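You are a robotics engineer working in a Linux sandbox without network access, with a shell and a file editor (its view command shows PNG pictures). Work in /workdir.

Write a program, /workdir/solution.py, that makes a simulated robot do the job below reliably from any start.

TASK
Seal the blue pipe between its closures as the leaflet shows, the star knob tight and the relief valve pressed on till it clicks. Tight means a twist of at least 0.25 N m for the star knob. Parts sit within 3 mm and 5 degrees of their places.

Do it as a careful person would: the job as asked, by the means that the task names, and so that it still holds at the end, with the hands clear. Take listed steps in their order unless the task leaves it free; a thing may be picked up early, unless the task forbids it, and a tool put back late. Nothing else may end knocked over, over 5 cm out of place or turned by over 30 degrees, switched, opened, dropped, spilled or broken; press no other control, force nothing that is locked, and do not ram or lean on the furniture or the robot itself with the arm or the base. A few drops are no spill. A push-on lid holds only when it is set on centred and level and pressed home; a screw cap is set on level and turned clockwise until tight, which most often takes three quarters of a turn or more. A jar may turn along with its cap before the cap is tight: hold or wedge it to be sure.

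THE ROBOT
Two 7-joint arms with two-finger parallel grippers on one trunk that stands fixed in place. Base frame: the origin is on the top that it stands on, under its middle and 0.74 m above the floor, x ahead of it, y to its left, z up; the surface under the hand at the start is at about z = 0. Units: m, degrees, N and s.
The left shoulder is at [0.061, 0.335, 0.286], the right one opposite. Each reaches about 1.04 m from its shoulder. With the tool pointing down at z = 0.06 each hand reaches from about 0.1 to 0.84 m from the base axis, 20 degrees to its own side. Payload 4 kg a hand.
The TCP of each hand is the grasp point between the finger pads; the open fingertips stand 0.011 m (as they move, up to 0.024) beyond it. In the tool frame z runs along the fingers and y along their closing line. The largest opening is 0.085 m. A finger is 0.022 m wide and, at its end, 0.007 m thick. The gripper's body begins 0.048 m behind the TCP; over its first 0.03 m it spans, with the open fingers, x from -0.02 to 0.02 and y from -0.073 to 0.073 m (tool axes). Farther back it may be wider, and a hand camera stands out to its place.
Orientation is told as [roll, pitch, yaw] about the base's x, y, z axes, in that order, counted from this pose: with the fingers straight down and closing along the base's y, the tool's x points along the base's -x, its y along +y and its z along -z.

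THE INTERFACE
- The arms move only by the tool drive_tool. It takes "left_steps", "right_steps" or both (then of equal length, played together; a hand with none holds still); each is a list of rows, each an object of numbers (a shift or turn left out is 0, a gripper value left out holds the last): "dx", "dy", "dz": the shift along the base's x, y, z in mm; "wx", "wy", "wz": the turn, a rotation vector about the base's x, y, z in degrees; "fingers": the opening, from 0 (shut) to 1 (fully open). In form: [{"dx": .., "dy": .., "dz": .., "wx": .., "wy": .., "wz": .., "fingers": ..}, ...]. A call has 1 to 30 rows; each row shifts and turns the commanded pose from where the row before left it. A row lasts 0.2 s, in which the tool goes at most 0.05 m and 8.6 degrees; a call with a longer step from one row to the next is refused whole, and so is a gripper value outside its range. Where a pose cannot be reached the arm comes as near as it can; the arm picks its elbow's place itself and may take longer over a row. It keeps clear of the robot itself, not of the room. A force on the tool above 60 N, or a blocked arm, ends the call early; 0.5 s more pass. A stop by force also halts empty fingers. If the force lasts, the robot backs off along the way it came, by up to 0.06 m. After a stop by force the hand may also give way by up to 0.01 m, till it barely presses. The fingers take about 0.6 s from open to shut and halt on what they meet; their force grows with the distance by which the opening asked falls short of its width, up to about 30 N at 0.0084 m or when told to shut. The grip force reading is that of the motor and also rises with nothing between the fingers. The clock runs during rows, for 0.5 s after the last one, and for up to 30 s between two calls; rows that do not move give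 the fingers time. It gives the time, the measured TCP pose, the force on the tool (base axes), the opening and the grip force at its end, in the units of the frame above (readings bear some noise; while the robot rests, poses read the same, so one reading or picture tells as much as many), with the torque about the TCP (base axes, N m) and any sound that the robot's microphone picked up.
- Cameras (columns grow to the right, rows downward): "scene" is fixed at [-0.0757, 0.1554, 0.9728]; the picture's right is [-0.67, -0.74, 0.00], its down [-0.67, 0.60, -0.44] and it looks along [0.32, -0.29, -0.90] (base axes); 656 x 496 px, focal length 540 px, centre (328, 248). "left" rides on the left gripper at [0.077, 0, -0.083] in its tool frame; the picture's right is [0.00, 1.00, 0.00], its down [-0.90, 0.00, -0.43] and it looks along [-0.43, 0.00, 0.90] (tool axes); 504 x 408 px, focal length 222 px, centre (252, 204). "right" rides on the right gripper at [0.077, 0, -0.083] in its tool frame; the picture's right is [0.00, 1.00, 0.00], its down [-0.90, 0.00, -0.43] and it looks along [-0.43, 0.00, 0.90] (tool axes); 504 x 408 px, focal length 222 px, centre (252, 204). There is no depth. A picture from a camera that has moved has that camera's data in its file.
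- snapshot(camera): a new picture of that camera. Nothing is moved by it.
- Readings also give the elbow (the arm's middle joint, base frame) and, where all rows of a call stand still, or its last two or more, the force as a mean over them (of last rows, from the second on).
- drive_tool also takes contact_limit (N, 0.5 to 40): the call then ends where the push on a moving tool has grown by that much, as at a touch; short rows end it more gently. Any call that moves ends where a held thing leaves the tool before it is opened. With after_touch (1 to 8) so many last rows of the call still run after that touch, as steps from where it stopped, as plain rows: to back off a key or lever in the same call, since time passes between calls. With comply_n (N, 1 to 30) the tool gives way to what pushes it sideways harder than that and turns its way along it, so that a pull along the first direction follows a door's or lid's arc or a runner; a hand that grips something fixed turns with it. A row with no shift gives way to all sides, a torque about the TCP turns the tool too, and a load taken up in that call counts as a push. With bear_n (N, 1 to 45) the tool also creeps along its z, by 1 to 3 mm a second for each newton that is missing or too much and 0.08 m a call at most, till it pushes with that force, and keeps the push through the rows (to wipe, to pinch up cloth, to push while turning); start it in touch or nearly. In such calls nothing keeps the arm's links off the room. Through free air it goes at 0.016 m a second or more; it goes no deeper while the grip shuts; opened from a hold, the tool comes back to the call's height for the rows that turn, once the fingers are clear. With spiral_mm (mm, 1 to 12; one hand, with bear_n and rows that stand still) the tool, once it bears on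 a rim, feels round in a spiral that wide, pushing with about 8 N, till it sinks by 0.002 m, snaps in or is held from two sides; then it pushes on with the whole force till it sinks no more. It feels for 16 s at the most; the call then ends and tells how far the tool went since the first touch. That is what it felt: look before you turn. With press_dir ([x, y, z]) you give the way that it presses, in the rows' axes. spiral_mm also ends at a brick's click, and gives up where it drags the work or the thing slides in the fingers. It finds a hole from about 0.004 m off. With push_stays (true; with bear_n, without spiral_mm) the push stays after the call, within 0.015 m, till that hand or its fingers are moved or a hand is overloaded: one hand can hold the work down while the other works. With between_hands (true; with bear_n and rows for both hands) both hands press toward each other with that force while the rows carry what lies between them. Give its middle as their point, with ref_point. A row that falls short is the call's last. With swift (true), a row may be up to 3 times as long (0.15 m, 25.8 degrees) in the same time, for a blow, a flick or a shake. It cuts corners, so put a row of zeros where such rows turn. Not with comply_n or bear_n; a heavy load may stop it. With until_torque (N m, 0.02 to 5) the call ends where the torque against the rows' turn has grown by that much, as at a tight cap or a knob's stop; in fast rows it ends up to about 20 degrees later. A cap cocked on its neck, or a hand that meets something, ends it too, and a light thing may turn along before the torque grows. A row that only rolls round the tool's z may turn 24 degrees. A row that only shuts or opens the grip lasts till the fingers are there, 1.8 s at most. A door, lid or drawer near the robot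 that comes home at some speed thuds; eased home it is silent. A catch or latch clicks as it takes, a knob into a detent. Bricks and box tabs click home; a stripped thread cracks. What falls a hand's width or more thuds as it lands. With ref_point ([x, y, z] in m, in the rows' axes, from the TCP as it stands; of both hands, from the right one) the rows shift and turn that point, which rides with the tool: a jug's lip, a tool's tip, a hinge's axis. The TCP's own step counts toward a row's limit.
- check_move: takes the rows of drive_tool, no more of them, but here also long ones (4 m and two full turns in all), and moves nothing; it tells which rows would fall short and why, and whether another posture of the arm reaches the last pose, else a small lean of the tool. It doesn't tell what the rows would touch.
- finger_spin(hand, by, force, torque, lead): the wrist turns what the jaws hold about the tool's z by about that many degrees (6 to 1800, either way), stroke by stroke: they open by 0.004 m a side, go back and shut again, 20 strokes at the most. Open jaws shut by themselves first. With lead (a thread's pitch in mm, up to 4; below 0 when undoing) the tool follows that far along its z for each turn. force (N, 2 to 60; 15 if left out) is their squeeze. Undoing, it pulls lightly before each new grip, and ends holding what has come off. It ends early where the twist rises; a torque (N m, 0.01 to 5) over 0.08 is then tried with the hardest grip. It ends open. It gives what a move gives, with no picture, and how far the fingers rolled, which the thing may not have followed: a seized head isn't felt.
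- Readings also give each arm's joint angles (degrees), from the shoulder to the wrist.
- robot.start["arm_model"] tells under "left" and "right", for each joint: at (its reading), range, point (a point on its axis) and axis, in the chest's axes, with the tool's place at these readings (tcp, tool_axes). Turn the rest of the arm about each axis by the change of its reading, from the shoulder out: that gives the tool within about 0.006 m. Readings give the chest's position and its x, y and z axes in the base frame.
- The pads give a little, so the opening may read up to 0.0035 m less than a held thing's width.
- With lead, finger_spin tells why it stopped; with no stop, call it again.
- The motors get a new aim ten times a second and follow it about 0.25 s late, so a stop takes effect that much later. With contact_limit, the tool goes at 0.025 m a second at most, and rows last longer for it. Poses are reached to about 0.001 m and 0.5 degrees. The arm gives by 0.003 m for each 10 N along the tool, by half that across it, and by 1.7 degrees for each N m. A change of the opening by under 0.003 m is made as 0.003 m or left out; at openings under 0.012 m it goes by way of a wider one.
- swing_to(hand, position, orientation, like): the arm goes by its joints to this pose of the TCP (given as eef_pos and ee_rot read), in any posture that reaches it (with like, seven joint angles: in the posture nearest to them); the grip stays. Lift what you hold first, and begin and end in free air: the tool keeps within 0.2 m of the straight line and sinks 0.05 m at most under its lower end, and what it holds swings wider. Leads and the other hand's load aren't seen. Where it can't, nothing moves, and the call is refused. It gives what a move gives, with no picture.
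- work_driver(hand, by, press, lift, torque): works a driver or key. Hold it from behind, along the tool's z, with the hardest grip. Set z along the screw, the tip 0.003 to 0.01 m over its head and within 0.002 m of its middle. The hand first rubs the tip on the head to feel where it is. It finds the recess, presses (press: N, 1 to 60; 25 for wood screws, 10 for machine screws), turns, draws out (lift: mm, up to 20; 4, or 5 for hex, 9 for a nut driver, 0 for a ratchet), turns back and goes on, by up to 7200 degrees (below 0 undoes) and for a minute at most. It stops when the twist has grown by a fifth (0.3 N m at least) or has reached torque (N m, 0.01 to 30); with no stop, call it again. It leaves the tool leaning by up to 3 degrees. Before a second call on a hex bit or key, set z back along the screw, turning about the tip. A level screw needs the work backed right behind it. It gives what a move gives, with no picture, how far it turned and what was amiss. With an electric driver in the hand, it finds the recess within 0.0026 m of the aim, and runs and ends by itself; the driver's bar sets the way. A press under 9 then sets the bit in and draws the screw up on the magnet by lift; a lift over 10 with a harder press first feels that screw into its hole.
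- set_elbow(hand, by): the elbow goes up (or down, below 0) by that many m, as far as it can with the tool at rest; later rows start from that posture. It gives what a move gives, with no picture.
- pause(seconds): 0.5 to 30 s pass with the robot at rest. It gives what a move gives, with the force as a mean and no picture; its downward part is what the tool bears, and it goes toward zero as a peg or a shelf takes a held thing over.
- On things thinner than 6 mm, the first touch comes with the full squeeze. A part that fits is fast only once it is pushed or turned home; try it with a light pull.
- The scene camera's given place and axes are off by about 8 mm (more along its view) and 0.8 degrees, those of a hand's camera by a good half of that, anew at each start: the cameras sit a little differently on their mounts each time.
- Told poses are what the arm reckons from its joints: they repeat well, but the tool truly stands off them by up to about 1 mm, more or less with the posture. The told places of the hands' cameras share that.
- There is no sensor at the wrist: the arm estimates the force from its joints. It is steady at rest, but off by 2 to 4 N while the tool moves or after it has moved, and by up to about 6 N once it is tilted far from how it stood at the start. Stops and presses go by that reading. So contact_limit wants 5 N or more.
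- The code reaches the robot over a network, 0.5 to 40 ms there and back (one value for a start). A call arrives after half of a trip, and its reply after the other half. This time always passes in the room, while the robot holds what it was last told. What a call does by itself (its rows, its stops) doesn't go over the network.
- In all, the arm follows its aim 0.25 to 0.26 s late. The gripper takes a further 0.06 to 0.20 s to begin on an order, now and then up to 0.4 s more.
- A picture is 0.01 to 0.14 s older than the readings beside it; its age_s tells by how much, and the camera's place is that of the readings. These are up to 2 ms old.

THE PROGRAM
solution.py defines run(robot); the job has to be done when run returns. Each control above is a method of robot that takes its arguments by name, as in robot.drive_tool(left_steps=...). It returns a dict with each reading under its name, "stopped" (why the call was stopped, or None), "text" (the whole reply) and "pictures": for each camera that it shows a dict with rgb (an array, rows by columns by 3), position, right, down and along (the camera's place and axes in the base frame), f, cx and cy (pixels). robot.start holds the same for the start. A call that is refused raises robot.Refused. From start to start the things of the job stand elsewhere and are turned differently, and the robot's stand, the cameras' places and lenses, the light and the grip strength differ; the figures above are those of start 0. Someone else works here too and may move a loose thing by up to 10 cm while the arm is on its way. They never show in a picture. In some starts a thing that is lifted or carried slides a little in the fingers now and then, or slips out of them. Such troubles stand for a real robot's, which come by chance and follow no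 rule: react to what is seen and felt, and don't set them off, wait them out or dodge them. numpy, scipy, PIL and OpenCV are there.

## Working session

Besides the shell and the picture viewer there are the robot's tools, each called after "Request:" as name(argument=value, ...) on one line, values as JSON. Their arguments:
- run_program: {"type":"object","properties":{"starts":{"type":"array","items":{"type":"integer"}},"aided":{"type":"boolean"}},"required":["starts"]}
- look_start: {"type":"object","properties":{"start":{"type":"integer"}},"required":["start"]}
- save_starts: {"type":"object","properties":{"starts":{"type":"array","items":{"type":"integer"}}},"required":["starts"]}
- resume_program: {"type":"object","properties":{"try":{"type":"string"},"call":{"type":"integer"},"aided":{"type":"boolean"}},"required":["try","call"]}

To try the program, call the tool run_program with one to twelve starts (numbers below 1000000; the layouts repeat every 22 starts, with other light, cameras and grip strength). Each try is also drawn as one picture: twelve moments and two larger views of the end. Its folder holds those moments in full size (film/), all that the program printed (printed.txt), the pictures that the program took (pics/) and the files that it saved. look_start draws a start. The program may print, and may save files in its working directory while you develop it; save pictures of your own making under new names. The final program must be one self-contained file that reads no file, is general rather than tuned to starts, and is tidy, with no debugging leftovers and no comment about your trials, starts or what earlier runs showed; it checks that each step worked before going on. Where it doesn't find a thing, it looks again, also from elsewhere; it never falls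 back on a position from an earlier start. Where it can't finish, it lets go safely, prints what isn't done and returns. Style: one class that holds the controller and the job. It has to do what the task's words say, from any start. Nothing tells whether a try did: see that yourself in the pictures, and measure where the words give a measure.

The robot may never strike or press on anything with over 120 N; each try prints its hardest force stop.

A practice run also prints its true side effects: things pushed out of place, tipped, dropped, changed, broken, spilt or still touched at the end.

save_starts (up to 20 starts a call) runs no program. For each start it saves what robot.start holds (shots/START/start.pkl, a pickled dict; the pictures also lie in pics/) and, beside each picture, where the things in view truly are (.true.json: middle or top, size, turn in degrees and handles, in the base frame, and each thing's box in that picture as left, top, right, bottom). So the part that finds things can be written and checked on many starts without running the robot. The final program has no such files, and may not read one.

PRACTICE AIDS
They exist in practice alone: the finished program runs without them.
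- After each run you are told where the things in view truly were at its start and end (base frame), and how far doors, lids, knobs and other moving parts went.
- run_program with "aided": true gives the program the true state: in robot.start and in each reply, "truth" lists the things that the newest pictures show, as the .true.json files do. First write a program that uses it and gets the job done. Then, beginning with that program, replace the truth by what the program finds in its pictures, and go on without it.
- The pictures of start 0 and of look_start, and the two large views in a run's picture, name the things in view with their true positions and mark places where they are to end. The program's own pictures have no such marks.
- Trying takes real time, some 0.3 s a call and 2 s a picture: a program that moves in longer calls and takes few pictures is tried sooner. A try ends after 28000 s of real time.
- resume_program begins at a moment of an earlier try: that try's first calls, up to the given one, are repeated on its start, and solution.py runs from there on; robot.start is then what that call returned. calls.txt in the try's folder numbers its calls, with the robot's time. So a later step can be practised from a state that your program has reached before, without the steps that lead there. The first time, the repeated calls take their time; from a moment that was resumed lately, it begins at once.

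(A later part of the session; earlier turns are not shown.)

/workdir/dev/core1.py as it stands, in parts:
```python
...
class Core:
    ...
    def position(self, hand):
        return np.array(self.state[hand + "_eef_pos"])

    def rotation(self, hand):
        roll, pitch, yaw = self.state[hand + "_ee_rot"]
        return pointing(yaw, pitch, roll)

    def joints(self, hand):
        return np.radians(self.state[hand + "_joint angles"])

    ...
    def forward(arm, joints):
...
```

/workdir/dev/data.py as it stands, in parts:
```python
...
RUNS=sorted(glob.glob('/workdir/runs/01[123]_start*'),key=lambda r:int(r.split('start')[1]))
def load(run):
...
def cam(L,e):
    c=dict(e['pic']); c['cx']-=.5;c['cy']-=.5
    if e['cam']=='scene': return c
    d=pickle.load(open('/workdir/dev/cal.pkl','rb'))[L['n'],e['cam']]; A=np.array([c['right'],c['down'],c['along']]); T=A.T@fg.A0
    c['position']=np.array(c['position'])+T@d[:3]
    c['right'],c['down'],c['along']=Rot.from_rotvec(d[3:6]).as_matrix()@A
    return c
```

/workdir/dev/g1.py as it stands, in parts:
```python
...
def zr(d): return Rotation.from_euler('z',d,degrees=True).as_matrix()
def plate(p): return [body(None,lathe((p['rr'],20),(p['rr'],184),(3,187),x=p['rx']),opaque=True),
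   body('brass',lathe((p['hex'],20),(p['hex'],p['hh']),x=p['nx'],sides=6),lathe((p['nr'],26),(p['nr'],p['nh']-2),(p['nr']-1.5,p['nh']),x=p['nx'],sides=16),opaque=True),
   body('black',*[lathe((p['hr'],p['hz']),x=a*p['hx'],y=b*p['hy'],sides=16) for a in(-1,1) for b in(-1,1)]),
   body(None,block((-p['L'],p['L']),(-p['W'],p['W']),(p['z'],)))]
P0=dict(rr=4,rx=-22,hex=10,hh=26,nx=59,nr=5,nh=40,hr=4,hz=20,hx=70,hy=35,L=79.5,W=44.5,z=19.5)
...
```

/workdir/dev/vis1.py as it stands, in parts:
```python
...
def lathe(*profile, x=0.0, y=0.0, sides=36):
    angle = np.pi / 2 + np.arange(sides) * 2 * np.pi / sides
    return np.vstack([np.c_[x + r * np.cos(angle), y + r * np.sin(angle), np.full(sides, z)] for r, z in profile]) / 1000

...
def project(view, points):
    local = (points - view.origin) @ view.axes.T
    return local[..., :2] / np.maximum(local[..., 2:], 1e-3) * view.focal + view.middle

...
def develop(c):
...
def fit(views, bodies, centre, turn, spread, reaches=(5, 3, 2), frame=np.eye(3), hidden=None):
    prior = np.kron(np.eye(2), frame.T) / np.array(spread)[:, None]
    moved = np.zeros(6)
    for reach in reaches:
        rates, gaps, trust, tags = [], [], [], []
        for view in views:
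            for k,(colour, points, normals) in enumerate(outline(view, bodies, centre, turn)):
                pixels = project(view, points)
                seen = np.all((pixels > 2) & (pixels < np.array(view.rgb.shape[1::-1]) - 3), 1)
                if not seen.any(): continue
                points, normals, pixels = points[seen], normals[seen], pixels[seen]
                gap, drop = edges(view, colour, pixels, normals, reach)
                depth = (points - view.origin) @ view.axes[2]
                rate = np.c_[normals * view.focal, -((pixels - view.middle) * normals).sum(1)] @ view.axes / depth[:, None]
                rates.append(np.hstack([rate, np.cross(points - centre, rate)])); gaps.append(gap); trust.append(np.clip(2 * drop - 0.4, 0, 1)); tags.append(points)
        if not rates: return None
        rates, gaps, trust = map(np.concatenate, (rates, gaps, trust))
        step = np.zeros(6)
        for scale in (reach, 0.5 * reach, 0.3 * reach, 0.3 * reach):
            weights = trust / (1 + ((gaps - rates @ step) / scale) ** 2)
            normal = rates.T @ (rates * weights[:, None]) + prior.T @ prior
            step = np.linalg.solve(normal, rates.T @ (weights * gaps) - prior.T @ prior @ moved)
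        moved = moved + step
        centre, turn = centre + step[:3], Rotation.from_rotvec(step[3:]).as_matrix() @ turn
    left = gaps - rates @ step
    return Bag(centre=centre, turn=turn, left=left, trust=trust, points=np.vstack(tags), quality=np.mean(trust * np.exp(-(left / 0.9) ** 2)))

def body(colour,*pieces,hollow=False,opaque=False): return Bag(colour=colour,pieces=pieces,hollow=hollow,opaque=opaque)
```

```bash
cd /workdir/dev && cat > g2.py <<'E'
from data import *
from core1 import *
np.set_printoptions(precision=2,suppress=True,linewidth=200)
for run in [RUNS[i] for i in(1,3,5)]:
    L=load(run); s=Core(Bag(start=L['start']))
    for e in L['log']:
        h=e['cam']
        if h=='scene': continue
        s.state=e['state']; R=s.rotation(h); p=e['pic']; A=np.array([p['right'],p['down'],p['along']])
        tcp,tool=s.forward(s.arms[h],s.joints(h)[None])[:2]
        Rc=A.T@fg.A0
        print(L['n'],h,'cam-nom (tool)',(R.T@(p['position']-s.position(h))-fg.C0)*1000,'(world)',(p['position']-s.position(h)-R@fg.C0)*1000,'rot',Rotation.from_matrix(R.T@Rc).as_rotvec(degrees=True),'fk-tcp',(tcp[0]-s.position(h))*1000,'fkcam-cam',(tcp[0]+tool[0]@fg.C0-p['position'])*1000,e['state'][h+'_ee_rot'])
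E
python3 g2.py
```

```text
1 left cam-nom (tool) [-0.34 -0.9  -0.23] (world) [ 0.34 -0.9   0.23] rot [ 0.02  0.05 -0.  ] fk-tcp [-0.35  0.12  0.28] fkcam-cam [-0.62  0.88  0.11] [0.0, -0.1, 0.0]
1 right cam-nom (tool) [-0.36  0.93 -0.07] (world) [0.36 0.93 0.07] rot [ 0.05 -0.03  0.06] fk-tcp [ 0.24 -0.17  0.01] fkcam-cam [-0.13 -1.07 -0.06] [0.0, 0.1, 0.1]
1 left cam-nom (tool) [-0.05  0.63  0.17] (world) [-0.12 -0.62 -0.17] rot [0.01 0.06 0.08] fk-tcp [ 0.08  0.19 -0.36] fkcam-cam [ 0.24  0.84 -0.23] [-0.1, 0.2, 173.0]
1 left cam-nom (tool) [-0.92  0.22  0.  ] (world) [ 0.53 -0.78  0.  ] rot [-0.02 -0.01  0.03] fk-tcp [ 0.   -0.23  0.08] fkcam-cam [-0.41  0.58  0.09] [0.2, 0.0, -69.4]
1 left cam-nom (tool) [ 0.44 -0.33  0.19] (world) [ 0.39 -0.43 -0.07] rot [-0.02  0.07  0.06] fk-tcp [-0.42  0.09 -0.51] fkcam-cam [-0.65  0.48 -0.47] [0.0, 15.1, 97.1]
1 left cam-nom (tool) [ 0.28 -0.81 -0.23] (world) [ 0.49 -0.7   0.23] rot [0.01 0.05 0.08] fk-tcp [ 0.6   0.09 -0.08] fkcam-cam [ 0.16  0.75 -0.32] [-0.2, -0.1, 54.3]
1 left cam-nom (tool) [ 0.54 -0.29 -0.17] (world) [ 0.2  -0.58  0.17] rot [0.06 0.06 0.07] fk-tcp [0.29 0.05 0.24] fkcam-cam [-0.2   0.72  0.11] [0.1, -0.2, 80.8]
1 left cam-nom (tool) [ 0.25 -0.37 -0.14] (world) [ 0.22 -0.33  0.24] rot [-0.06  0.04  0.11] fk-tcp [-0.19  0.1   0.13] fkcam-cam [-0.29  0.47 -0.09] [0.0, 30.0, 55.1]
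1 right cam-nom (tool) [-0.57  1.01 -0.26] (world) [ 0.32  1.15 -0.06] rot [0.   0.04 0.02] fk-tcp [-0.73  0.21  0.06] fkcam-cam [-0.84 -0.97  0.16] [0.0, 30.0, 16.0]
1 right cam-nom (tool) [-1.06  0.43 -0.55] (world) [ 0.67  1.08 -0.06] rot [-0.    0.02  0.07] fk-tcp [-0.1  -0.16  0.44] fkcam-cam [-0.79 -1.17  0.5 ] [0.2, 30.0, 38.4]
1 right cam-nom (tool) [1.   0.28 0.26] (world) [ 0.31  0.99 -0.27] rot [-0.    0.04  0.05] fk-tcp [0.45 0.53 0.18] fkcam-cam [ 0.1  -0.63  0.59] [0.0, -0.1, -91.7]
1 right cam-nom (tool) [-1.2   0.13 -0.44] (world) [0.22 1.26 0.12] rot [0.08 0.07 0.05] fk-tcp [-0.38 -0.37  0.11] fkcam-cam [-0.5  -1.47  0.08] [0.2, 15.0, 74.3]
1 right cam-nom (tool) [-0.23  1.03  0.17] (world) [ 0.52  0.92 -0.17] rot [-0.04 -0.04  0.08] fk-tcp [-0.58  0.32  0.13] fkcam-cam [-1.11 -0.77  0.33] [0.1, 0.2, -16.7]
1 right cam-nom (tool) [ 0.48 -0.7  -0.04] (world) [0.17 0.83 0.03] rot [-0.03  0.02 -0.01] fk-tcp [0.28 0.16 0.38] fkcam-cam [ 0.14 -0.75  0.35] [0.1, -0.1, -157.7]
3 left cam-nom (tool) [ 0.64  0.6  -0.16] (world) [-0.64  0.6   0.17] rot [ 0.06 -0.05  0.06] fk-tcp [-0.24  0.21  0.47] fkcam-cam [ 0.32 -0.38  0.23] [0.0, 0.1, 0.0]
3 right cam-nom (tool) [-0.  -0.8 -0.1] (world) [ 0.  -0.8  0.1] rot [ 0.05 -0.03  0.04] fk-tcp [-0.25  0.04  0.33] fkcam-cam [-0.34  0.84  0.15] [0.0, 0.0, 0.0]
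3 right cam-nom (tool) [1.09 0.29 0.3 ] (world) [-0.23 -1.11 -0.3 ] rot [0.04 0.07 0.05] fk-tcp [-0.15 -0.32 -0.1 ] fkcam-cam [0.07 0.88 0.29] [0.1, 0.0, 92.9]
3 right cam-nom (tool) [ 0.15  1.29 -0.14] (world) [ 0.16 -1.29  0.13] rot [-0.02  0.02  0.1 ] fk-tcp [ 0.41 -0.16  0.08] fkcam-cam [ 0.31  0.98 -0.11] [-0.1, -0.1, -179.9]
3 right cam-nom (tool) [ 0.61 -0.77  0.38] (world) [ 0.11 -1.05 -0.02] rot [-0.04  0.09  0.13] fk-tcp [-0.11 -0.19  0.18] fkcam-cam [-0.25  1.05  0.23] [0.0, 29.7, 49.0]
3 right cam-nom (tool) [-0.03  1.19  0.06] (world) [-0.11 -1.19 -0.04] rot [0.02 0.06 0.12] fk-tcp [-0.6   0.16  0.31] fkcam-cam [-0.5   1.36  0.35] [0.4, -15.2, 176.9]
3 right cam-nom (tool) [-0.76 -0.8  -0.42] (world) [ 0.32 -1.14 -0.01] rot [ 0.01 -0.    0.07] fk-tcp [0.15 0.1  0.27] fkcam-cam [-0.17  1.19  0.28] [-0.3, 29.9, -31.5]
3 right cam-nom (tool) [ 0.19 -1.08  0.01] (world) [ 0.02 -1.09  0.09] rot [ 0.01 -0.    0.09] fk-tcp [0.26 0.15 0.15] fkcam-cam [0.05 1.08 0.02] [-0.1, 29.9, 10.1]
3 right cam-nom (tool) [-0.63  0.65 -0.31] (world) [ 0.02 -0.95  0.13] rot [-0.05 -0.06  0.09] fk-tcp [-0.15 -0.3   0.22] fkcam-cam [-0.05  0.73  0.01] [0.2, 15.2, -132.1]
3 right cam-nom (tool) [0.31 1.12 0.08] (world) [-0.23 -1.14  0.  ] rot [-0.08  0.04  0.05] fk-tcp [-0.91  0.04 -0.35] fkcam-cam [-0.41  1.18 -0.48] [-0.1, 14.8, 152.3]
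3 right cam-nom (tool) [ 0.89 -0.58 -0.4 ] (world) [ 0.07 -1.12  0.16] rot [0.03 0.04 0.03] fk-tcp [0.37 0.45 0.23] fkcam-cam [0.48 1.45 0.04] [-0.1, -14.9, 62.3]
3 right cam-nom (tool) [-0.46  0.88 -0.  ] (world) [-0.12 -0.98  0.  ] rot [-0.02  0.01  0.11] fk-tcp [-0.25  0.52  0.33] fkcam-cam [-0.15  1.52  0.35] [0.0, 0.0, -159.7]
3 right cam-nom (tool) [-0.75  0.67  0.18] (world) [ 0.03 -1.02  0.03] rot [ 0.03 -0.04  0.13] fk-tcp [-0.38  0.4   0.24] fkcam-cam [-0.28  1.37  0.16] [0.3, -15.0, -129.6]
3 right cam-nom (tool) [-1.04  0.5   0.39] (world) [ 0.12 -1.2  -0.11] rot [-0.06 -0.06  0.04] fk-tcp [0.   0.07 0.27] fkcam-cam [-0.28  1.41  0.25] [0.1, -15.1, -108.7]
5 left cam-nom (tool) [-0.8   0.51 -0.1 ] (world) [0.8  0.51 0.1 ] rot [ 0.08  0.06 -0.01] fk-tcp [ 0.34 -0.02  0.67] fkcam-cam [-0.54 -0.43  0.49] [0.1, 0.0, -0.1]
5 right cam-nom (tool) [1.14 0.11 0.04] (world) [-1.14  0.11 -0.03] rot [ 0.    0.02 -0.  ] fk-tcp [-0.21  0.05  0.39] fkcam-cam [ 0.9  -0.19  0.39] [-0.2, 0.1, 0.0]
5 right cam-nom (tool) [-0.11  1.22 -0.07] (world) [-1.13  0.46  0.07] rot [0.03 0.07 0.02] fk-tcp [-0.66  0.04  0.06] fkcam-cam [ 0.43 -0.4   0.01] [0.0, 0.1, 72.9]
5 right cam-nom (tool) [-0.29 -0.95 -0.2 ] (world) [-0.92  0.38  0.2 ] rot [ 0.03  0.04 -0.03] fk-tcp [-0.33 -0.11 -0.33] fkcam-cam [ 0.69 -0.48 -0.6 ] [-0.1, 0.0, -129.3]
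5 right cam-nom (tool) [ 0.37 -0.96  0.29] (world) [-1.01  0.31 -0.19] rot [ 0.01 -0.01 -0.01] fk-tcp [-0.67  0.31  0.07] fkcam-cam [ 0.22 -0.08  0.29] [0.1, 14.9, -82.8]
5 right cam-nom (tool) [ 0.02 -1.25 -0.03] (world) [-1.2   0.36  0.02] rot [-0.07 -0.01  0.  ] fk-tcp [ 0.03 -0.48 -0.14] fkcam-cam [ 1.19 -0.72 -0.32] [0.0, -15.0, -105.7]
5 right cam-nom (tool) [0.69 0.14 0.75] (world) [-0.96  0.21 -0.3 ] rot [0.06 0.01 0.03] fk-tcp [ 0.19  0.38 -0.05] fkcam-cam [1.03 0.18 0.22] [0.0, 30.1, -4.1]
5 right cam-nom (tool) [0.13 0.48 0.2 ] (world) [-0.48  0.13 -0.2 ] rot [ 0.    0.01 -0.02] fk-tcp [0.49 0.63 0.38] fkcam-cam [0.91 0.32 0.41] [0.0, 0.0, 60.2]
5 left cam-nom (tool) [ 0.8  -0.07 -0.38] (world) [0.85 0.2  0.16] rot [-0.05 -0.02  0.02] fk-tcp [0.08 0.08 0.42] fkcam-cam [-0.76 -0.2   0.26] [0.2, -15.2, -171.6]
5 right cam-nom (tool) [-0.85  1.06 -0.23] (world) [-1.36  0.2   0.  ] rot [-0.07  0.07  0.03] fk-tcp [ 0.11 -0.12 -0.2 ] fkcam-cam [ 1.35 -0.3  -0.16] [0.0, 14.8, 121.2]
5 right cam-nom (tool) [-0.02  1.25  0.23] (world) [-1.2   0.38 -0.21] rot [0.03 0.04 0.01] fk-tcp [-0.25 -0.14 -0.22] fkcam-cam [ 0.92 -0.48 -0.  ] [-0.2, 29.9, 67.7]
5 right cam-nom (tool) [ 1.11 -0.04 -0.1 ] (world) [-1.05  0.37  0.1 ] rot [ 0.02 -0.07 -0.05] fk-tcp [0.11 0.07 0.25] fkcam-cam [ 1.08 -0.27  0.06] [0.0, 0.0, -21.3]
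5 right cam-nom (tool) [-1.31 -0.19 -0.1 ] (world) [-1.1   0.74  0.1 ] rot [-0.07  0.04  0.02] fk-tcp [ 0.06 -0.22  0.18] fkcam-cam [ 1.16 -0.86  0.12] [0.1, 0.0, 154.2]
5 right cam-nom (tool) [-1.22  0.2   0.17] (world) [-1.19  0.32 -0.17] rot [-0.08  0.05  0.03] fk-tcp [0.07 0.59 0.21] fkcam-cam [1.2  0.28 0.43] [0.2, -0.1, 155.8]
5 right cam-nom (tool) [-0.46 -1.14 -0.66] (world) [-0.94  0.79  0.67] rot [-0.09  0.01 -0.05] fk-tcp [-0.47  0.14  0.03] fkcam-cam [ 0.47 -0.59 -0.67] [-0.1, 0.1, -152.0]
```

```bash
cd /workdir/dev && sed -i 's/return Bag(centre=centre, turn=turn, left=left,/return Bag(centre=centre, turn=turn, normal=normal, left=left,/' vis1.py && cat > g3.py <<'E'
from g1 import *
from core1 import pointing
rows=[]
for run in RUNS:
    L=load(run)
    for t in L['truth']:
        if t['name']!='bottom closure': continue
        for e in L['log']:
            if e['cam']=='scene' or e['target'] is None: continue
            h=e['cam']; v=develop(cam(L,e)); c=np.array(t['centre'])*[1,1,0]
            u=project(v,c); d=np.linalg.norm(v.origin-c)
            if not(60<u[0]<440 and 40<u[1]<215) or d>.6: continue
            r=fit([v],plate(P0),c,zr(t['yaw']),[.01,.01,.01,.03,.03,.1])
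            if r.quality<.5: continue
            p=e['pic']; R=np.array([p['right'],p['down'],p['along']]).T@fg.A0; tcp=np.array(e['state'][h+'_eef_pos'])
            off=p['position']-tcp-R@fg.C0
            err=np.r_[r.centre-c,Rotation.from_matrix(r.turn@zr(t['yaw']).T).as_rotvec()]
            rows.append((L['n'],h,R,v.origin,c,err,r.normal,off))
print(len(rows)); pickle.dump(rows,open('rows.pkl','wb'))
E
python3 g3.py; cat > g4.py <<'E'
import pickle,numpy as np
np.set_printoptions(precision=2,suppress=True,linewidth=200)
rows=pickle.load(open('rows.pkl','rb'))
def X(v): return np.cross(np.eye(3),v)
N=sorted({r[0] for r in rows}); H=sorted({r[:2] for r in rows})
for mode,sw,sr in((0,1e-6,1e-6),(1,1e-6,1e-6),(0,.001,1e-6),(1,.001,1e-6),(1,.001,.002)):
    n=7+3*len(N)+6*len(H); A=np.zeros((n,n)); b=np.zeros(n); Js=[]
    for s,h,R,o,c,err,I,off in rows:
        J=np.zeros((6,n)); J[:3,:3]=R; J[:3,3:6]=-X(c-o)@R; J[3:,3:6]=R; J[2,6]=1
        k=7+3*N.index(s); J[0,k]=J[1,k+1]=J[5,k+2]=1
        k=7+3*len(N)+6*H.index((s,h)); J[:3,k:k+3]=np.eye(3); J[:3,k+3:k+6]=J[:3,3:6]; J[3:,k+3:k+6]=R
        e=err-np.r_[off*mode,0,0,0]
        W=np.linalg.inv(np.linalg.inv(I)*1.0+np.diag([.0002]*3+[.001]*3)**2)
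        A+=J.T@W@J; b+=J.T@W@e; Js.append((J,e,W))
    sig=np.r_[[.01]*3,[.02]*3,1e-6,np.tile([.0003,.0003,.005],len(N)),np.tile([sw]*3+[sr]*3,len(H))]
    x=np.linalg.solve(A+np.diag(sig**-2.),b); res=np.array([e-J@x for J,e,W in Js])
    print(mode,sw,sr,'global mm',x[:3]*1000,'deg',np.degrees(x[3:6]),'chi',np.mean([r@W@r for r,(J,e,W) in zip(res,Js)]).round(1),'rms',res.std(0)*1000,'world',x[7+3*len(N):].reshape(-1,6).std(0)*1000)
E
python3 g4.py
```

```text
79
0 1e-06 1e-06 global mm [-1.12 -0.11  1.91] deg [ 0.01 -0.07  0.  ] chi 28.4 rms [ 1.23  1.2   2.2   7.52 10.63  3.99] world [0. 0. 0. 0. 0. 0.]
1 1e-06 1e-06 global mm [-0.86 -0.06  1.62] deg [ 0.01 -0.09 -0.01] chi 21.8 rms [ 1.09  1.17  1.99  7.43 10.58  3.96] world [0. 0. 0. 0. 0. 0.]
0 0.001 1e-06 global mm [-0.93 -0.04  2.57] deg [ 0.01 -0.12  0.  ] chi 20.0 rms [ 1.05  1.05  1.83  7.36 10.53  3.97] world [0.73 0.93 0.95 0.   0.   0.  ]
1 0.001 1e-06 global mm [-0.81  0.    2.66] deg [ 0.02 -0.11 -0.01] chi 17.2 rms [ 0.97  1.01  1.75  7.36 10.54  3.96] world [0.59 0.7  0.88 0.   0.   0.  ]
1 0.001 0.002 global mm [-0.67 -0.02  2.87] deg [ 0.03 -0.16 -0.03] chi 14.2 rms [ 0.85  0.86  1.75  7.19 10.19  3.94] world [0.53 0.65 0.87 0.88 1.49 1.21]
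```

```bash
cd /workdir/dev && cat > g5.py <<'E'
from g1 import *
def shape(n,p):
    if n=='pipe seal': return [body('black',lathe((p['r'],-8),(p['r'],p['f'])),lathe((p['s'],p['f']),(p['s'],p['c']),(p['t'],8))),body('black',lathe((p['b'],-8)),lathe((p['b'],8)),hollow=True)]
    if n=='top closure': return [body('red',lathe((p['r'],-10),(p['r'],p['c']),(p['t'],10)))]
    if n=='test pipe': return [body('blue',lathe((p['r'],-60),(p['r'],p['h'])))]
    if n=='filler core': return [body('cream',lathe((p['r'],-57),(p['r'],p['c']),(p['t'],57)))]
    if n=='star knob': return [body('black',lathe((p['r'],p['a']),(p['r'],p['b'])))]
    if n=='relief valve': return [body('brass',lathe((p['r1'],-20),(p['r1'],p['a'])),lathe((p['r2'],-10),(p['r2'],14)),lathe((p['r3'],p['b']),(p['r3'],20)))]
PS={'pipe seal':dict(r=20,f=-1,s=16,c=6,t=14,b=12),'top closure':dict(r=26,c=9,t=25.5),'test pipe':dict(r=20,h=60),'filler core':dict(r=10.5,c=55,t=9.5),'star knob':dict(r=17.5,a=-2,b=11.5),'relief valve':dict(r1=11,a=-6,r2=9,r3=10.5,b=11)}
def poses(t):
    if t['tilt']==90: return [zr(t['yaw']+a)@Rotation.from_euler('y',90,degrees=True).as_matrix() for a in(0,90,180,270)]
    return [np.diag([1.,-1,-1]) if t['tilt']==180 else np.eye(3)]
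if __name__=='__main__':
  rows=[]
  for run in RUNS:
    L=load(run)
    for e in L['log']:
        if e['cam']=='scene': continue
        h=e['cam']; v=develop(cam(L,e))
        for k,t in enumerate(L['truth']):
            if t['name'] not in('pipe seal','top closure'): continue
            c=np.array(t['centre']); u=project(v,c); d=np.linalg.norm(v.origin-c)
            if not(30<u[0]<470 and 30<u[1]<215) or d>.6: continue
            r=fit([v],shape(t['name'],PS[t['name']]),c,poses(t)[0],[.02,.02,.02,1e-6,1e-6,1e-6])
            if r is None or r.quality<.65: continue
            p=e['pic']; R=np.array([p['right'],p['down'],p['along']]).T@fg.A0; tcp=np.array(e['state'][h+'_eef_pos'])
            rows.append((L['n'],h,R,v.origin,c,r.centre-c,p['position']-tcp-R@fg.C0,k,u,t['name'],e['state'][h+'_joint angles'],e['file']))
  print(len(rows)); pickle.dump(rows,open('rows2.pkl','wb'))
E
python3 g5.py; cat > g6.py <<'E'
import pickle,numpy as np,fitgrip as fg
np.set_printoptions(precision=2,suppress=True,linewidth=200)
rows=pickle.load(open('rows2.pkl','rb'))
def X(v): return np.cross(np.eye(3),v)
N=sorted({(r[0],r[7]) for r in rows}); H=sorted({r[:2] for r in rows})
for mode,sw,sr,sf in((0,1e-6,1e-6,1e-6),(1,1e-6,1e-6,1e-6),(0,.001,1e-6,1e-6),(1,.001,1e-6,1e-6),(1,.001,.002,1e-6),(1,.001,.002,.02)):
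    n=7+2*len(N)+6*len(H); Js=[]
    for s,h,R,o,c,err,off,k,u,*_ in rows:
        J=np.zeros((3,n)); J[:3,:3]=R; J[:3,3:6]=-X(c-o)@R; al=R@fg.A0[2]; J[:,6]=(c-o)-al*(al@(c-o))
        k=7+2*N.index((s,k)); J[0,k]=J[1,k+1]=1
        k=7+2*len(N)+6*H.index((s,h)); J[:3,k:k+3]=np.eye(3); J[:3,k+3:k+6]=J[:3,3:6]
        d=np.linalg.norm(c-o); a=(c-o)/d; x=np.cross(a,R@[0,1,0]); x/=np.linalg.norm(x); B=np.array([x,np.cross(a,x)])/np.hypot(.0002,d*.001)
        Js.append((B@J,B@(err-off*mode),np.hypot(.0002,d*.001),d))
    sig=np.r_[[.01]*3,[.02]*3,sf,np.full(2*len(N),.0003),np.tile([sw]*3+[sr]*3,len(H))]
    J=np.vstack([j[0] for j in Js]); e=np.concatenate([j[1] for j in Js]); w=np.ones(len(e))
    for it in range(5):
        A=J.T@(J*w[:,None])+np.diag(sig**-2.); x=np.linalg.solve(A,J.T@(w*e)); r=e-J@x; w=1/(1+(r/3)**2)
    mm=r.reshape(-1,2)*np.array([j[2] for j in Js])[:,None]*1000; d=np.array([j[3] for j in Js])
    print(mode,sw,sr,'global mm',x[:3]*1000,'deg',np.degrees(x[3:6]),'f',round(x[6],4),'sd',np.sqrt(np.diag(np.linalg.inv(A)))[:6]*1000,'rms near',mm[d<.3].std(0),'far',mm[d>.3].std(0),'world',x[7+2*len(N):].reshape(-1,6).std(0)*1000)
E
python3 g6.py
```

```text
/workdir/dev/vis1.py:48: RuntimeWarning: invalid value encountered in divide
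  cast = weights @ tints / weights.sum()
Traceback (most recent call last):
  File "/workdir/dev/g5.py", line 19, in <module>
    h=e['cam']; v=develop(cam(L,e))
                  ~~~~~~~^^^^^^^^^^
  File "/workdir/dev/vis1.py", line 49, in develop
    view.rgb = cv2.GaussianBlur(rgb / (np.exp(cast) * np.average(some.mean(1), weights=weights)).astype(np.float32), (0, 0), 0.6)
                                                      ~~~~~~~~~~^^^^^^^^^^^^^^^^^^^^^^^^^^^^^^^
ZeroDivisionError: Weights sum to zero, can't be normalized
Traceback (most recent call last):
  File "/workdir/dev/g6.py", line 3, in <module>
    rows=pickle.load(open('rows2.pkl','rb'))
                     ~~~~^^^^^^^^^^^^^^^^^^
FileNotFoundError: [Errno 2] No such file or directory: 'rows2.pkl'
```

```bash
cd /workdir; ls; ls dev; wc -l dev/*.py; cat dev/core1.py
```

```text
dev
pics
runs
shots
solution.py
start0
S.npy
am6.py
c1.py
c2.py
c3.py
c4.py
cache.py
cal.pkl
collect.py
core1.py
data.py
exp1.py
fitgrip.py
g1.py
g2.py
g3.py
g4.py
g5.py
g6.py
job1.py
job2.py
kin0.py
lib0.py
m1.py
meas.py
mont.py
ov.py
rows.pkl
tri.py
truth.py
vis1.py
    1 dev/am6.py
   14 dev/c1.py
   12 dev/c2.py
   36 dev/c3.py
   18 dev/c4.py
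   11 dev/cache.py
   64 dev/collect.py
  305 dev/core1.py
   23 dev/data.py
   77 dev/exp1.py
   96 dev/fitgrip.py
   22 dev/g1.py
   12 dev/g2.py
   19 dev/g3.py
   17 dev/g4.py
   28 dev/g5.py
   19 dev/g6.py
   15 dev/job1.py
    6 dev/job2.py
   34 dev/kin0.py
   27 dev/lib0.py
   17 dev/m1.py
   38 dev/meas.py
   14 dev/mont.py
   21 dev/ov.py
   10 dev/tri.py
   10 dev/truth.py
  127 dev/vis1.py
 1093 total
from types import SimpleNamespace as Bag

import cv2
import numpy as np
from scipy.spatial.transform import Rotation

HANDS = ("left", "right")
UP = np.array([0.0, 0.0, 1.0])
FINGERS_DOWN = np.diag([-1.0, 1.0, -1.0])
FULL_OPENING = 0.085
TRUNK = [((0, 0, 0), (0, 0, 0.02), 0.06), ((-0.09, 0, 0.09), (0.055, 0, 0.09), 0.036),
         ((0, 0, 0.1), (-0.165, 0, 0.71), 0.03), ((-0.13, -0.07, 0.82), (-0.13, 0.07, 0.82), 0.09)]


class Setback(Exception):
    pass


def unit(v):
    return v / np.maximum(np.linalg.norm(v, axis=-1, keepdims=True), 1e-12)


def pointing(yaw, tilt, roll=0.0):
    angles = np.stack(np.broadcast_arrays(roll, tilt, yaw), -1)
    return Rotation.from_euler("xyz", angles, degrees=True).as_matrix() @ FINGERS_DOWN


def from_segment(points, start, end):
    span = end - start
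    share = np.clip(((points - start) * span).sum(-1) / (span * span).sum(-1), 0, 1)
    return np.linalg.norm(points - start - share[..., None] * span, axis=-1)


def fingertip(width):
    return 0.011 + 0.92 * (np.sqrt(0.0572 ** 2 - (width / 2 - 0.0047) ** 2) - 0.0429)


class Core:
    def __init__(self, robot):
        self.robot = robot
        self.state = robot.start
        self.arms = {hand: self.read_arm(hand) for hand in HANDS}
        self.random = np.random.default_rng(0)
        self.things = {}
        self.walls = []
        self.load = dict.fromkeys(HANDS)

    # Readings and kinematics

    def position(self, hand):
        return np.array(self.state[hand + "_eef_pos"])

    def rotation(self, hand):
        roll, pitch, yaw = self.state[hand + "_ee_rot"]
        return pointing(yaw, pitch, roll)

    def joints(self, hand):
        return np.radians(self.state[hand + "_joint angles"])

    def width(self, hand):
        return self.state[hand + "_grip_width"]

    def read_arm(self, hand):
        model, chest = self.state["arm_model"][hand], np.array(self.state["chest position"])
        arm = Bag(at=np.radians(model["at"]), points=model["point"] + chest, axes=unit(np.array(model["axis"])),
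                  tcp=model["tcp"] + chest, tool=Rotation.from_matrix(np.transpose(model["tool_axes"])).as_matrix())
        arm.low, arm.high = np.radians(model["range"]).T
        arm.cross = np.cross(np.eye(3), arm.axes[:, None])
        tcp, tool, points, axes = (x[0] for x in self.forward(arm, np.zeros((1, 7))))
        arm.shoulder = np.append(points[0, :2], points[1, 2])
        arm.lengths = np.diff([*points[1::2, 2], tcp[2]])
        arm.signs, arm.upright = np.sign(axes.sum(1)), tool
        return arm

    @staticmethod
    def forward(arm, joints):
        turn, shift = np.tile(np.eye(3), (len(joints), 1, 1)), np.zeros((len(joints), 3))
        points, axes = [], []
        for i, angle in enumerate((joints - arm.at).T[:, :, None, None]):
            points.append(turn @ arm.points[i] + shift)
            axes.append(turn @ arm.axes[i])
            cross = arm.cross[i]
            turn = turn @ (np.eye(3) + np.sin(angle) * cross + (1 - np.cos(angle)) * (cross @ cross))
            shift = points[-1] - turn @ arm.points[i]
        return turn @ arm.tcp + shift, turn @ arm.tool, np.stack(points, 1), np.stack(axes, 1)

    def converge(self, arm, joints, position, rotation, rounds):
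        for step in range(rounds + 1):
            tcp, tool, points, axes = self.forward(arm, joints)
            error = np.hstack([position - tcp, np.cross(tool, rotation, axis=-2).sum(-1) / 2])
            if step < rounds:
                rates = np.concatenate([np.cross(axes, tcp[:, None] - points), axes], 2)
                normal = rates.transpose(0, 2, 1) @ rates + 2e-5 * np.eye(6)
                joints = joints + np.clip((rates @ np.linalg.solve(normal, error[..., None]))[..., 0], -0.3, 0.3)
        room = np.minimum(joints - arm.low, arm.high - joints).min(1)
        return joints, np.where(np.linalg.norm(error, axis=1) < 1e-3, room, -1.0)

    def postures(self, arm, position, rotation, swivels=(0, -25, 25)):
        def euler(matrix, flip):
            sign = np.where(flip, -1.0, 1.0)
            return [np.arctan2(sign * matrix[:, 1, 2], sign * matrix[:, 0, 2]),
                    sign * np.arccos(np.clip(matrix[:, 2, 2], -1, 1)),
                    np.arctan2(sign * matrix[:, 2, 1], -sign * matrix[:, 2, 0])]

        upper, fore, hand = arm.lengths
        index, swivel, flip = (x.ravel() for x in np.meshgrid(np.arange(len(position)), np.radians(swivels), [0, 1]))
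        reach = position[index] - hand * rotation[index, :, 2] - arm.shoulder
        span, along = np.linalg.norm(reach, axis=1, keepdims=True), unit(reach)
        cosine = np.clip((upper ** 2 + span ** 2 - fore ** 2) / (2 * upper * span), -1, 1)
        above = unit(UP - along * along[:, 2:])
        outward = np.cos(swivel)[:, None] * above + np.sin(swivel)[:, None] * np.cross(along, above)
        first = cosine * along + np.sqrt(1 - cosine ** 2) * outward
        second, hinge = unit(reach - upper * first), np.cross(outward, along)
        shoulder, elbow = (np.stack([np.cross(hinge, link), hinge, link], 2) for link in (first, second))
        wrist = elbow.transpose(0, 2, 1) @ rotation[index] @ arm.upright.T
        bend = np.arccos(np.clip((first * second).sum(1), -1, 1))
        joints = arm.signs * np.stack([*euler(shoulder, shoulder[:, 2, 0] > 0), bend, *euler(wrist, flip)], 1)
        near = (bend > 0.3) & (np.abs(joints[:, 4]) < 2.4) & np.all((joints > arm.low) & (joints < arm.high), 1)
        index = index[near]
        joints, room = self.converge(arm, joints[near], position[index], rotation[index], 3)
        return joints[room > 0.06], index[room > 0.06]

    def track(self, arm, joints, shift):
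        position, rotation = self.forward(arm, joints)[:2]
        count = int(np.linalg.norm(shift, axis=-1).max(initial=0) / 0.025) + 1
        path, room = [joints], np.ones(len(joints))
        for step in range(1, count + 1):
            joints, left = self.converge(arm, joints, position + shift * step / count, rotation, 2)
            smooth = (np.abs(joints - path[-1]).max(1) < 0.35) & (joints[:, 3] > 0.3)
            room = np.minimum(room, np.where(smooth, left, -1))
            path.append(joints)
        return np.stack(path, 1), room

    # Clearance

    @staticmethod
    def hand_balls(width):
        tip, half = fingertip(width), width / 2
        pads = [(x, half + 0.0035, tip - back, 0.0045) for x in (-0.007, 0.007) for back in (0.004, 0.016, 0.03)]
        side = [(0, half + 0.007, tip - 0.024, 0.008), (0, half + 0.012, tip - 0.046, 0.016),
                (0, half + 0.016, tip - 0.064, 0.018), (0, 0.046, -0.075, 0.02), (0, 0.014, -0.068, 0.02),
                (0.05, 0.024, -0.172, 0.026)]
        middle = [(0.082, 0, -0.096, 0.02), (0.055, 0, -0.112, 0.012), (0.022, 0, -0.105, 0.017),
                  (-0.022, 0, -0.105, 0.017), (0, 0, -0.122, 0.042), (0, 0, -0.16, 0.043), (0, 0, -0.2, 0.043),
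                  (0, 0, -0.24, 0.043), (0, 0, -0.275, 0.048), (0, 0, -0.31, 0.054)]
        mirror = (1, -1, 1, 1)
        return np.vstack([pads, np.multiply(pads, mirror), side, np.multiply(side, mirror), middle])

    def balls(self, hand, joints, width, load=None):
        tcp, tool, points, _ = self.forward(self.arms[hand], joints)
        local = self.hand_balls(width) if load is None else np.vstack([self.hand_balls(width), load])
        share = np.linspace(0, 1, 8)[:-1, None]
        shoulder, elbow, wrist = (points[:, i, None] for i in (1, 3, 5))
        centres = np.concatenate([elbow + share * (shoulder - elbow), wrist + (1 - share) * (elbow - wrist),
                                  tcp[:, None] + local[:, :3] @ tool.transpose(0, 2, 1)], 1)
        radii = np.concatenate([np.full(7, 0.055), [0.06], np.full(6, 0.046), local[:, 3]])
        return centres, radii, points

    @staticmethod
    def distance(solid, points):
        local = (points - solid.centre) @ solid.axes
        if solid.kind == "wedge":
            return (local @ solid.faces[:, :3].T - solid.faces[:, 3]).max(-1)
        if solid.kind == "drum":
            local = np.stack([np.hypot(local[..., 0], local[..., 1]), local[..., 2]], -1)
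        beyond = np.abs(local) - solid.half
        return np.linalg.norm(np.maximum(beyond, 0), axis=-1) + np.minimum(beyond.max(-1), 0)

    def clearance(self, hand, joints, width, load=None, touching=(), without=(), other=True):
        centres, radii, points = self.balls(hand, joints, width, load)
        grips = np.zeros(len(radii), bool)
        grips[14:26] = grips[48:] = True
        grips[[26, 32]] = True
        gaps = np.where(grips & ("table" in touching), 1.0, centres[..., 2] - radii)
        for name, solids in self.things.items():
            for solid in solids if name not in without else ():
                gap = self.distance(solid, centres) - radii
                gaps = np.minimum(gaps, np.where(grips & (name in touching), 1.0, gap))
        for normal, offset in self.walls:
            gaps = np.minimum(gaps, offset - centres @ normal - radii)
        body = [from_segment(centres, np.array(a), np.array(b)) - radii - r for a, b, r in TRUNK]
        for name, arm in self.arms.items():
            skip = 9 if name == hand else 0
            body.append(from_segment(centres[:, skip:], arm.shoulder * (1, 1, 0), arm.shoulder) - radii[skip:] - 0.052)
        body.append(from_segment(centres[:, 13:], points[:, 1, None], points[:, 3, None]) - radii[13:] - 0.048)
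        if other:
            name = HANDS[hand == "left"]
            fixed, sizes, _ = self.balls(name, self.joints(name)[None], self.width(name))
            coarse = np.r_[0:14, 15, 21, 27, 33, 28, 34, 31, 37, 38, 42:48]
            gap = np.sqrt(np.maximum((centres ** 2).sum(-1)[..., None] + (fixed[0, coarse] ** 2).sum(-1)
                                     - 2 * centres @ fixed[0, coarse].T, 0)) - sizes[coarse]
            body.append(gap.min(-1) - radii - 0.02)
        return gaps.min(1), np.min([gap.min(1) for gap in body], 0)

    # Travel in free air

    def route(self, hand, goal):
        arm, start = self.arms[hand], self.joints(hand)

        def margins(joints):
            return np.stack(self.clearance(hand, joints, self.width(hand), self.load[hand]), 1)

        ends = np.array([start, goal])
        wanted, at_ends = np.array([0.035, 0.025]), margins(ends)

        def free_share(a, b):
            share = np.linspace(0, 1, int(np.abs((b - a) * LEVERS).sum() / 0.02) + 2)
            joints = a + share[:, None] * (b - a)
            away = np.abs((joints[:, None] - ends) * LEVERS).sum(2)
            needed = np.minimum(wanted, (at_ends - 0.004 + 0.04 * away[..., None]).min(1))
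            blocked = np.any(margins(joints) < needed, 1)
            return share[max(blocked.argmax() - 2, 0)] if blocked.any() else 1.0

        def grow(tree, target):
            parent = min(tree, key=lambda path: np.abs((path[-1] - target) * LEVERS).sum())
            share = free_share(parent[-1], target)
            if share > 0:
                tree.append(parent + [parent[-1] + share * (target - parent[-1])])
            return share

        trees = [[start]], [[goal]]
        joined = free_share(start, goal) == 1
        path = [start, goal]
        for attempt in range(400):
            if joined:
                break
            middle = start + self.random.random() * (goal - start)
            spread = np.array([0.7, 0.4, 0.5, 0.5, 0.5, 0.5, 0.8]) * min(0.4 + attempt / 60, 1.6)
            target = np.clip(middle + spread * self.random.normal(size=7), arm.low + 0.1, arm.high - 0.1)
            target[3] = max(target[3], 0.5)
            one, two = trees[attempt % 2], trees[1 - attempt % 2]
            if grow(one, target) > 0 and grow(two, one[-1][-1]) == 1:
                joined, path = True, trees[0][-1] + trees[1][-1][-2::-1]
        if not joined:
            return None
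        for _ in range(40 if len(path) > 2 else 0):
            i, j = sorted(self.random.choice(len(path) - 1, 2, replace=False))
            a, b = (path[k] + self.random.random() * (path[k + 1] - path[k]) for k in (i, j))
            if free_share(a, b) == 1:
                path = path[:i + 1] + [a, b] + path[j + 1:]
        short = [0]
        while short[-1] < len(path) - 1:
            last = short[-1]
            short.append(next(k for k in range(len(path) - 1, last, -1)
                              if k == last + 1 or free_share(path[last], path[k]) == 1))
        return [path[k] for k in short]

    def call(self, control, **arguments):
        self.state = getattr(self.robot, control)(**arguments)
        return self.state["stopped"]

    def swing(self, hand, start, goal):
        arm = self.arms[hand]
        tcp, tool = self.forward(arm, np.linspace(start, goal, 9))[:2]
        sags = tcp[:, 2].min() < min(tcp[0, 2], tcp[-1, 2]) - 0.02
        if sags or from_segment(tcp, tcp[0], tcp[-1] + 1e-6).max() > 0.08 or np.abs(goal - start).max() > 1.6:
            self.swing(hand, start, (start + goal) / 2)
            self.swing(hand, (start + goal) / 2, goal)
            return
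        angles = Rotation.from_matrix(tool[-1] @ FINGERS_DOWN).as_euler("xyz", degrees=True)
        stopped = self.call("swing_to", hand=hand, position=tcp[-1].tolist(), orientation=angles.tolist(),
                            like=np.degrees(goal).tolist())
        if stopped:
            raise Setback(stopped)

    def travel(self, hand, goal):
        path = self.route(hand, goal)
        if path is None:
            raise Setback("no free way for the %s arm" % hand)
        for start, end in zip(path, path[1:]):
            self.swing(hand, start, end)

    def make_way(self, hand, centres, radii):
        def gap(joints):
            own, sizes, _ = self.balls(hand, joints, self.width(hand))
            return np.array([(np.linalg.norm(one[:, None] - centres, axis=2) - radii - sizes[:, None]).min()
                             for one in own])

        arm, now = self.arms[hand], self.joints(hand)
        if gap(now[None])[0] > 0.07:
            return
        grid = np.meshgrid(np.radians(np.arange(-150, 151, 15)), np.radians([-15, 0, 20]), np.radians([45, 70, 95]))
        turn, lean, bend = (x.ravel() for x in grid)
        joints = np.stack([turn, lean, 0 * turn, bend, 0 * turn, np.minimum(np.pi - lean - bend, 1.7),
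                           np.full(len(turn), np.clip(now[6], -2.8, 2.8))], 1)
        room, body = self.clearance(hand, joints, self.width(hand))
        joints = joints[(room > 0.04) & (body > 0.03)]
        cost = np.abs((joints - now) * LEVERS).sum(1) - 15 * np.minimum(gap(joints), 0.12)
        self.travel(hand, joints[cost.argmin()])

    # Straight moves

    def drive(self, hand, position, rotation=None, step=0.03, **options):
        shift = 1000 * (position - self.position(hand))
        turn = np.zeros(3) if rotation is None else Rotation.from_matrix(
            rotation @ self.rotation(hand).T).as_rotvec(degrees=True)
        count = min(30, int(max(np.linalg.norm(shift) / (1000 * step), np.linalg.norm(turn) / 6)) + 1)
        row = dict(zip(("dx", "dy", "dz", "wx", "wy", "wz"), (np.append(shift, turn) / count).tolist()))
        return self.call("drive_tool", **{hand + "_steps": [row] * count}, **options)

    def grip(self, hand, width):
        return self.call("drive_tool", **{hand + "_steps": [{"fingers": min(width / FULL_OPENING, 1.0)}]})


LEVERS = np.array([0.5, 0.55, 0.4, 0.45, 0.25, 0.3, 0.08])
```

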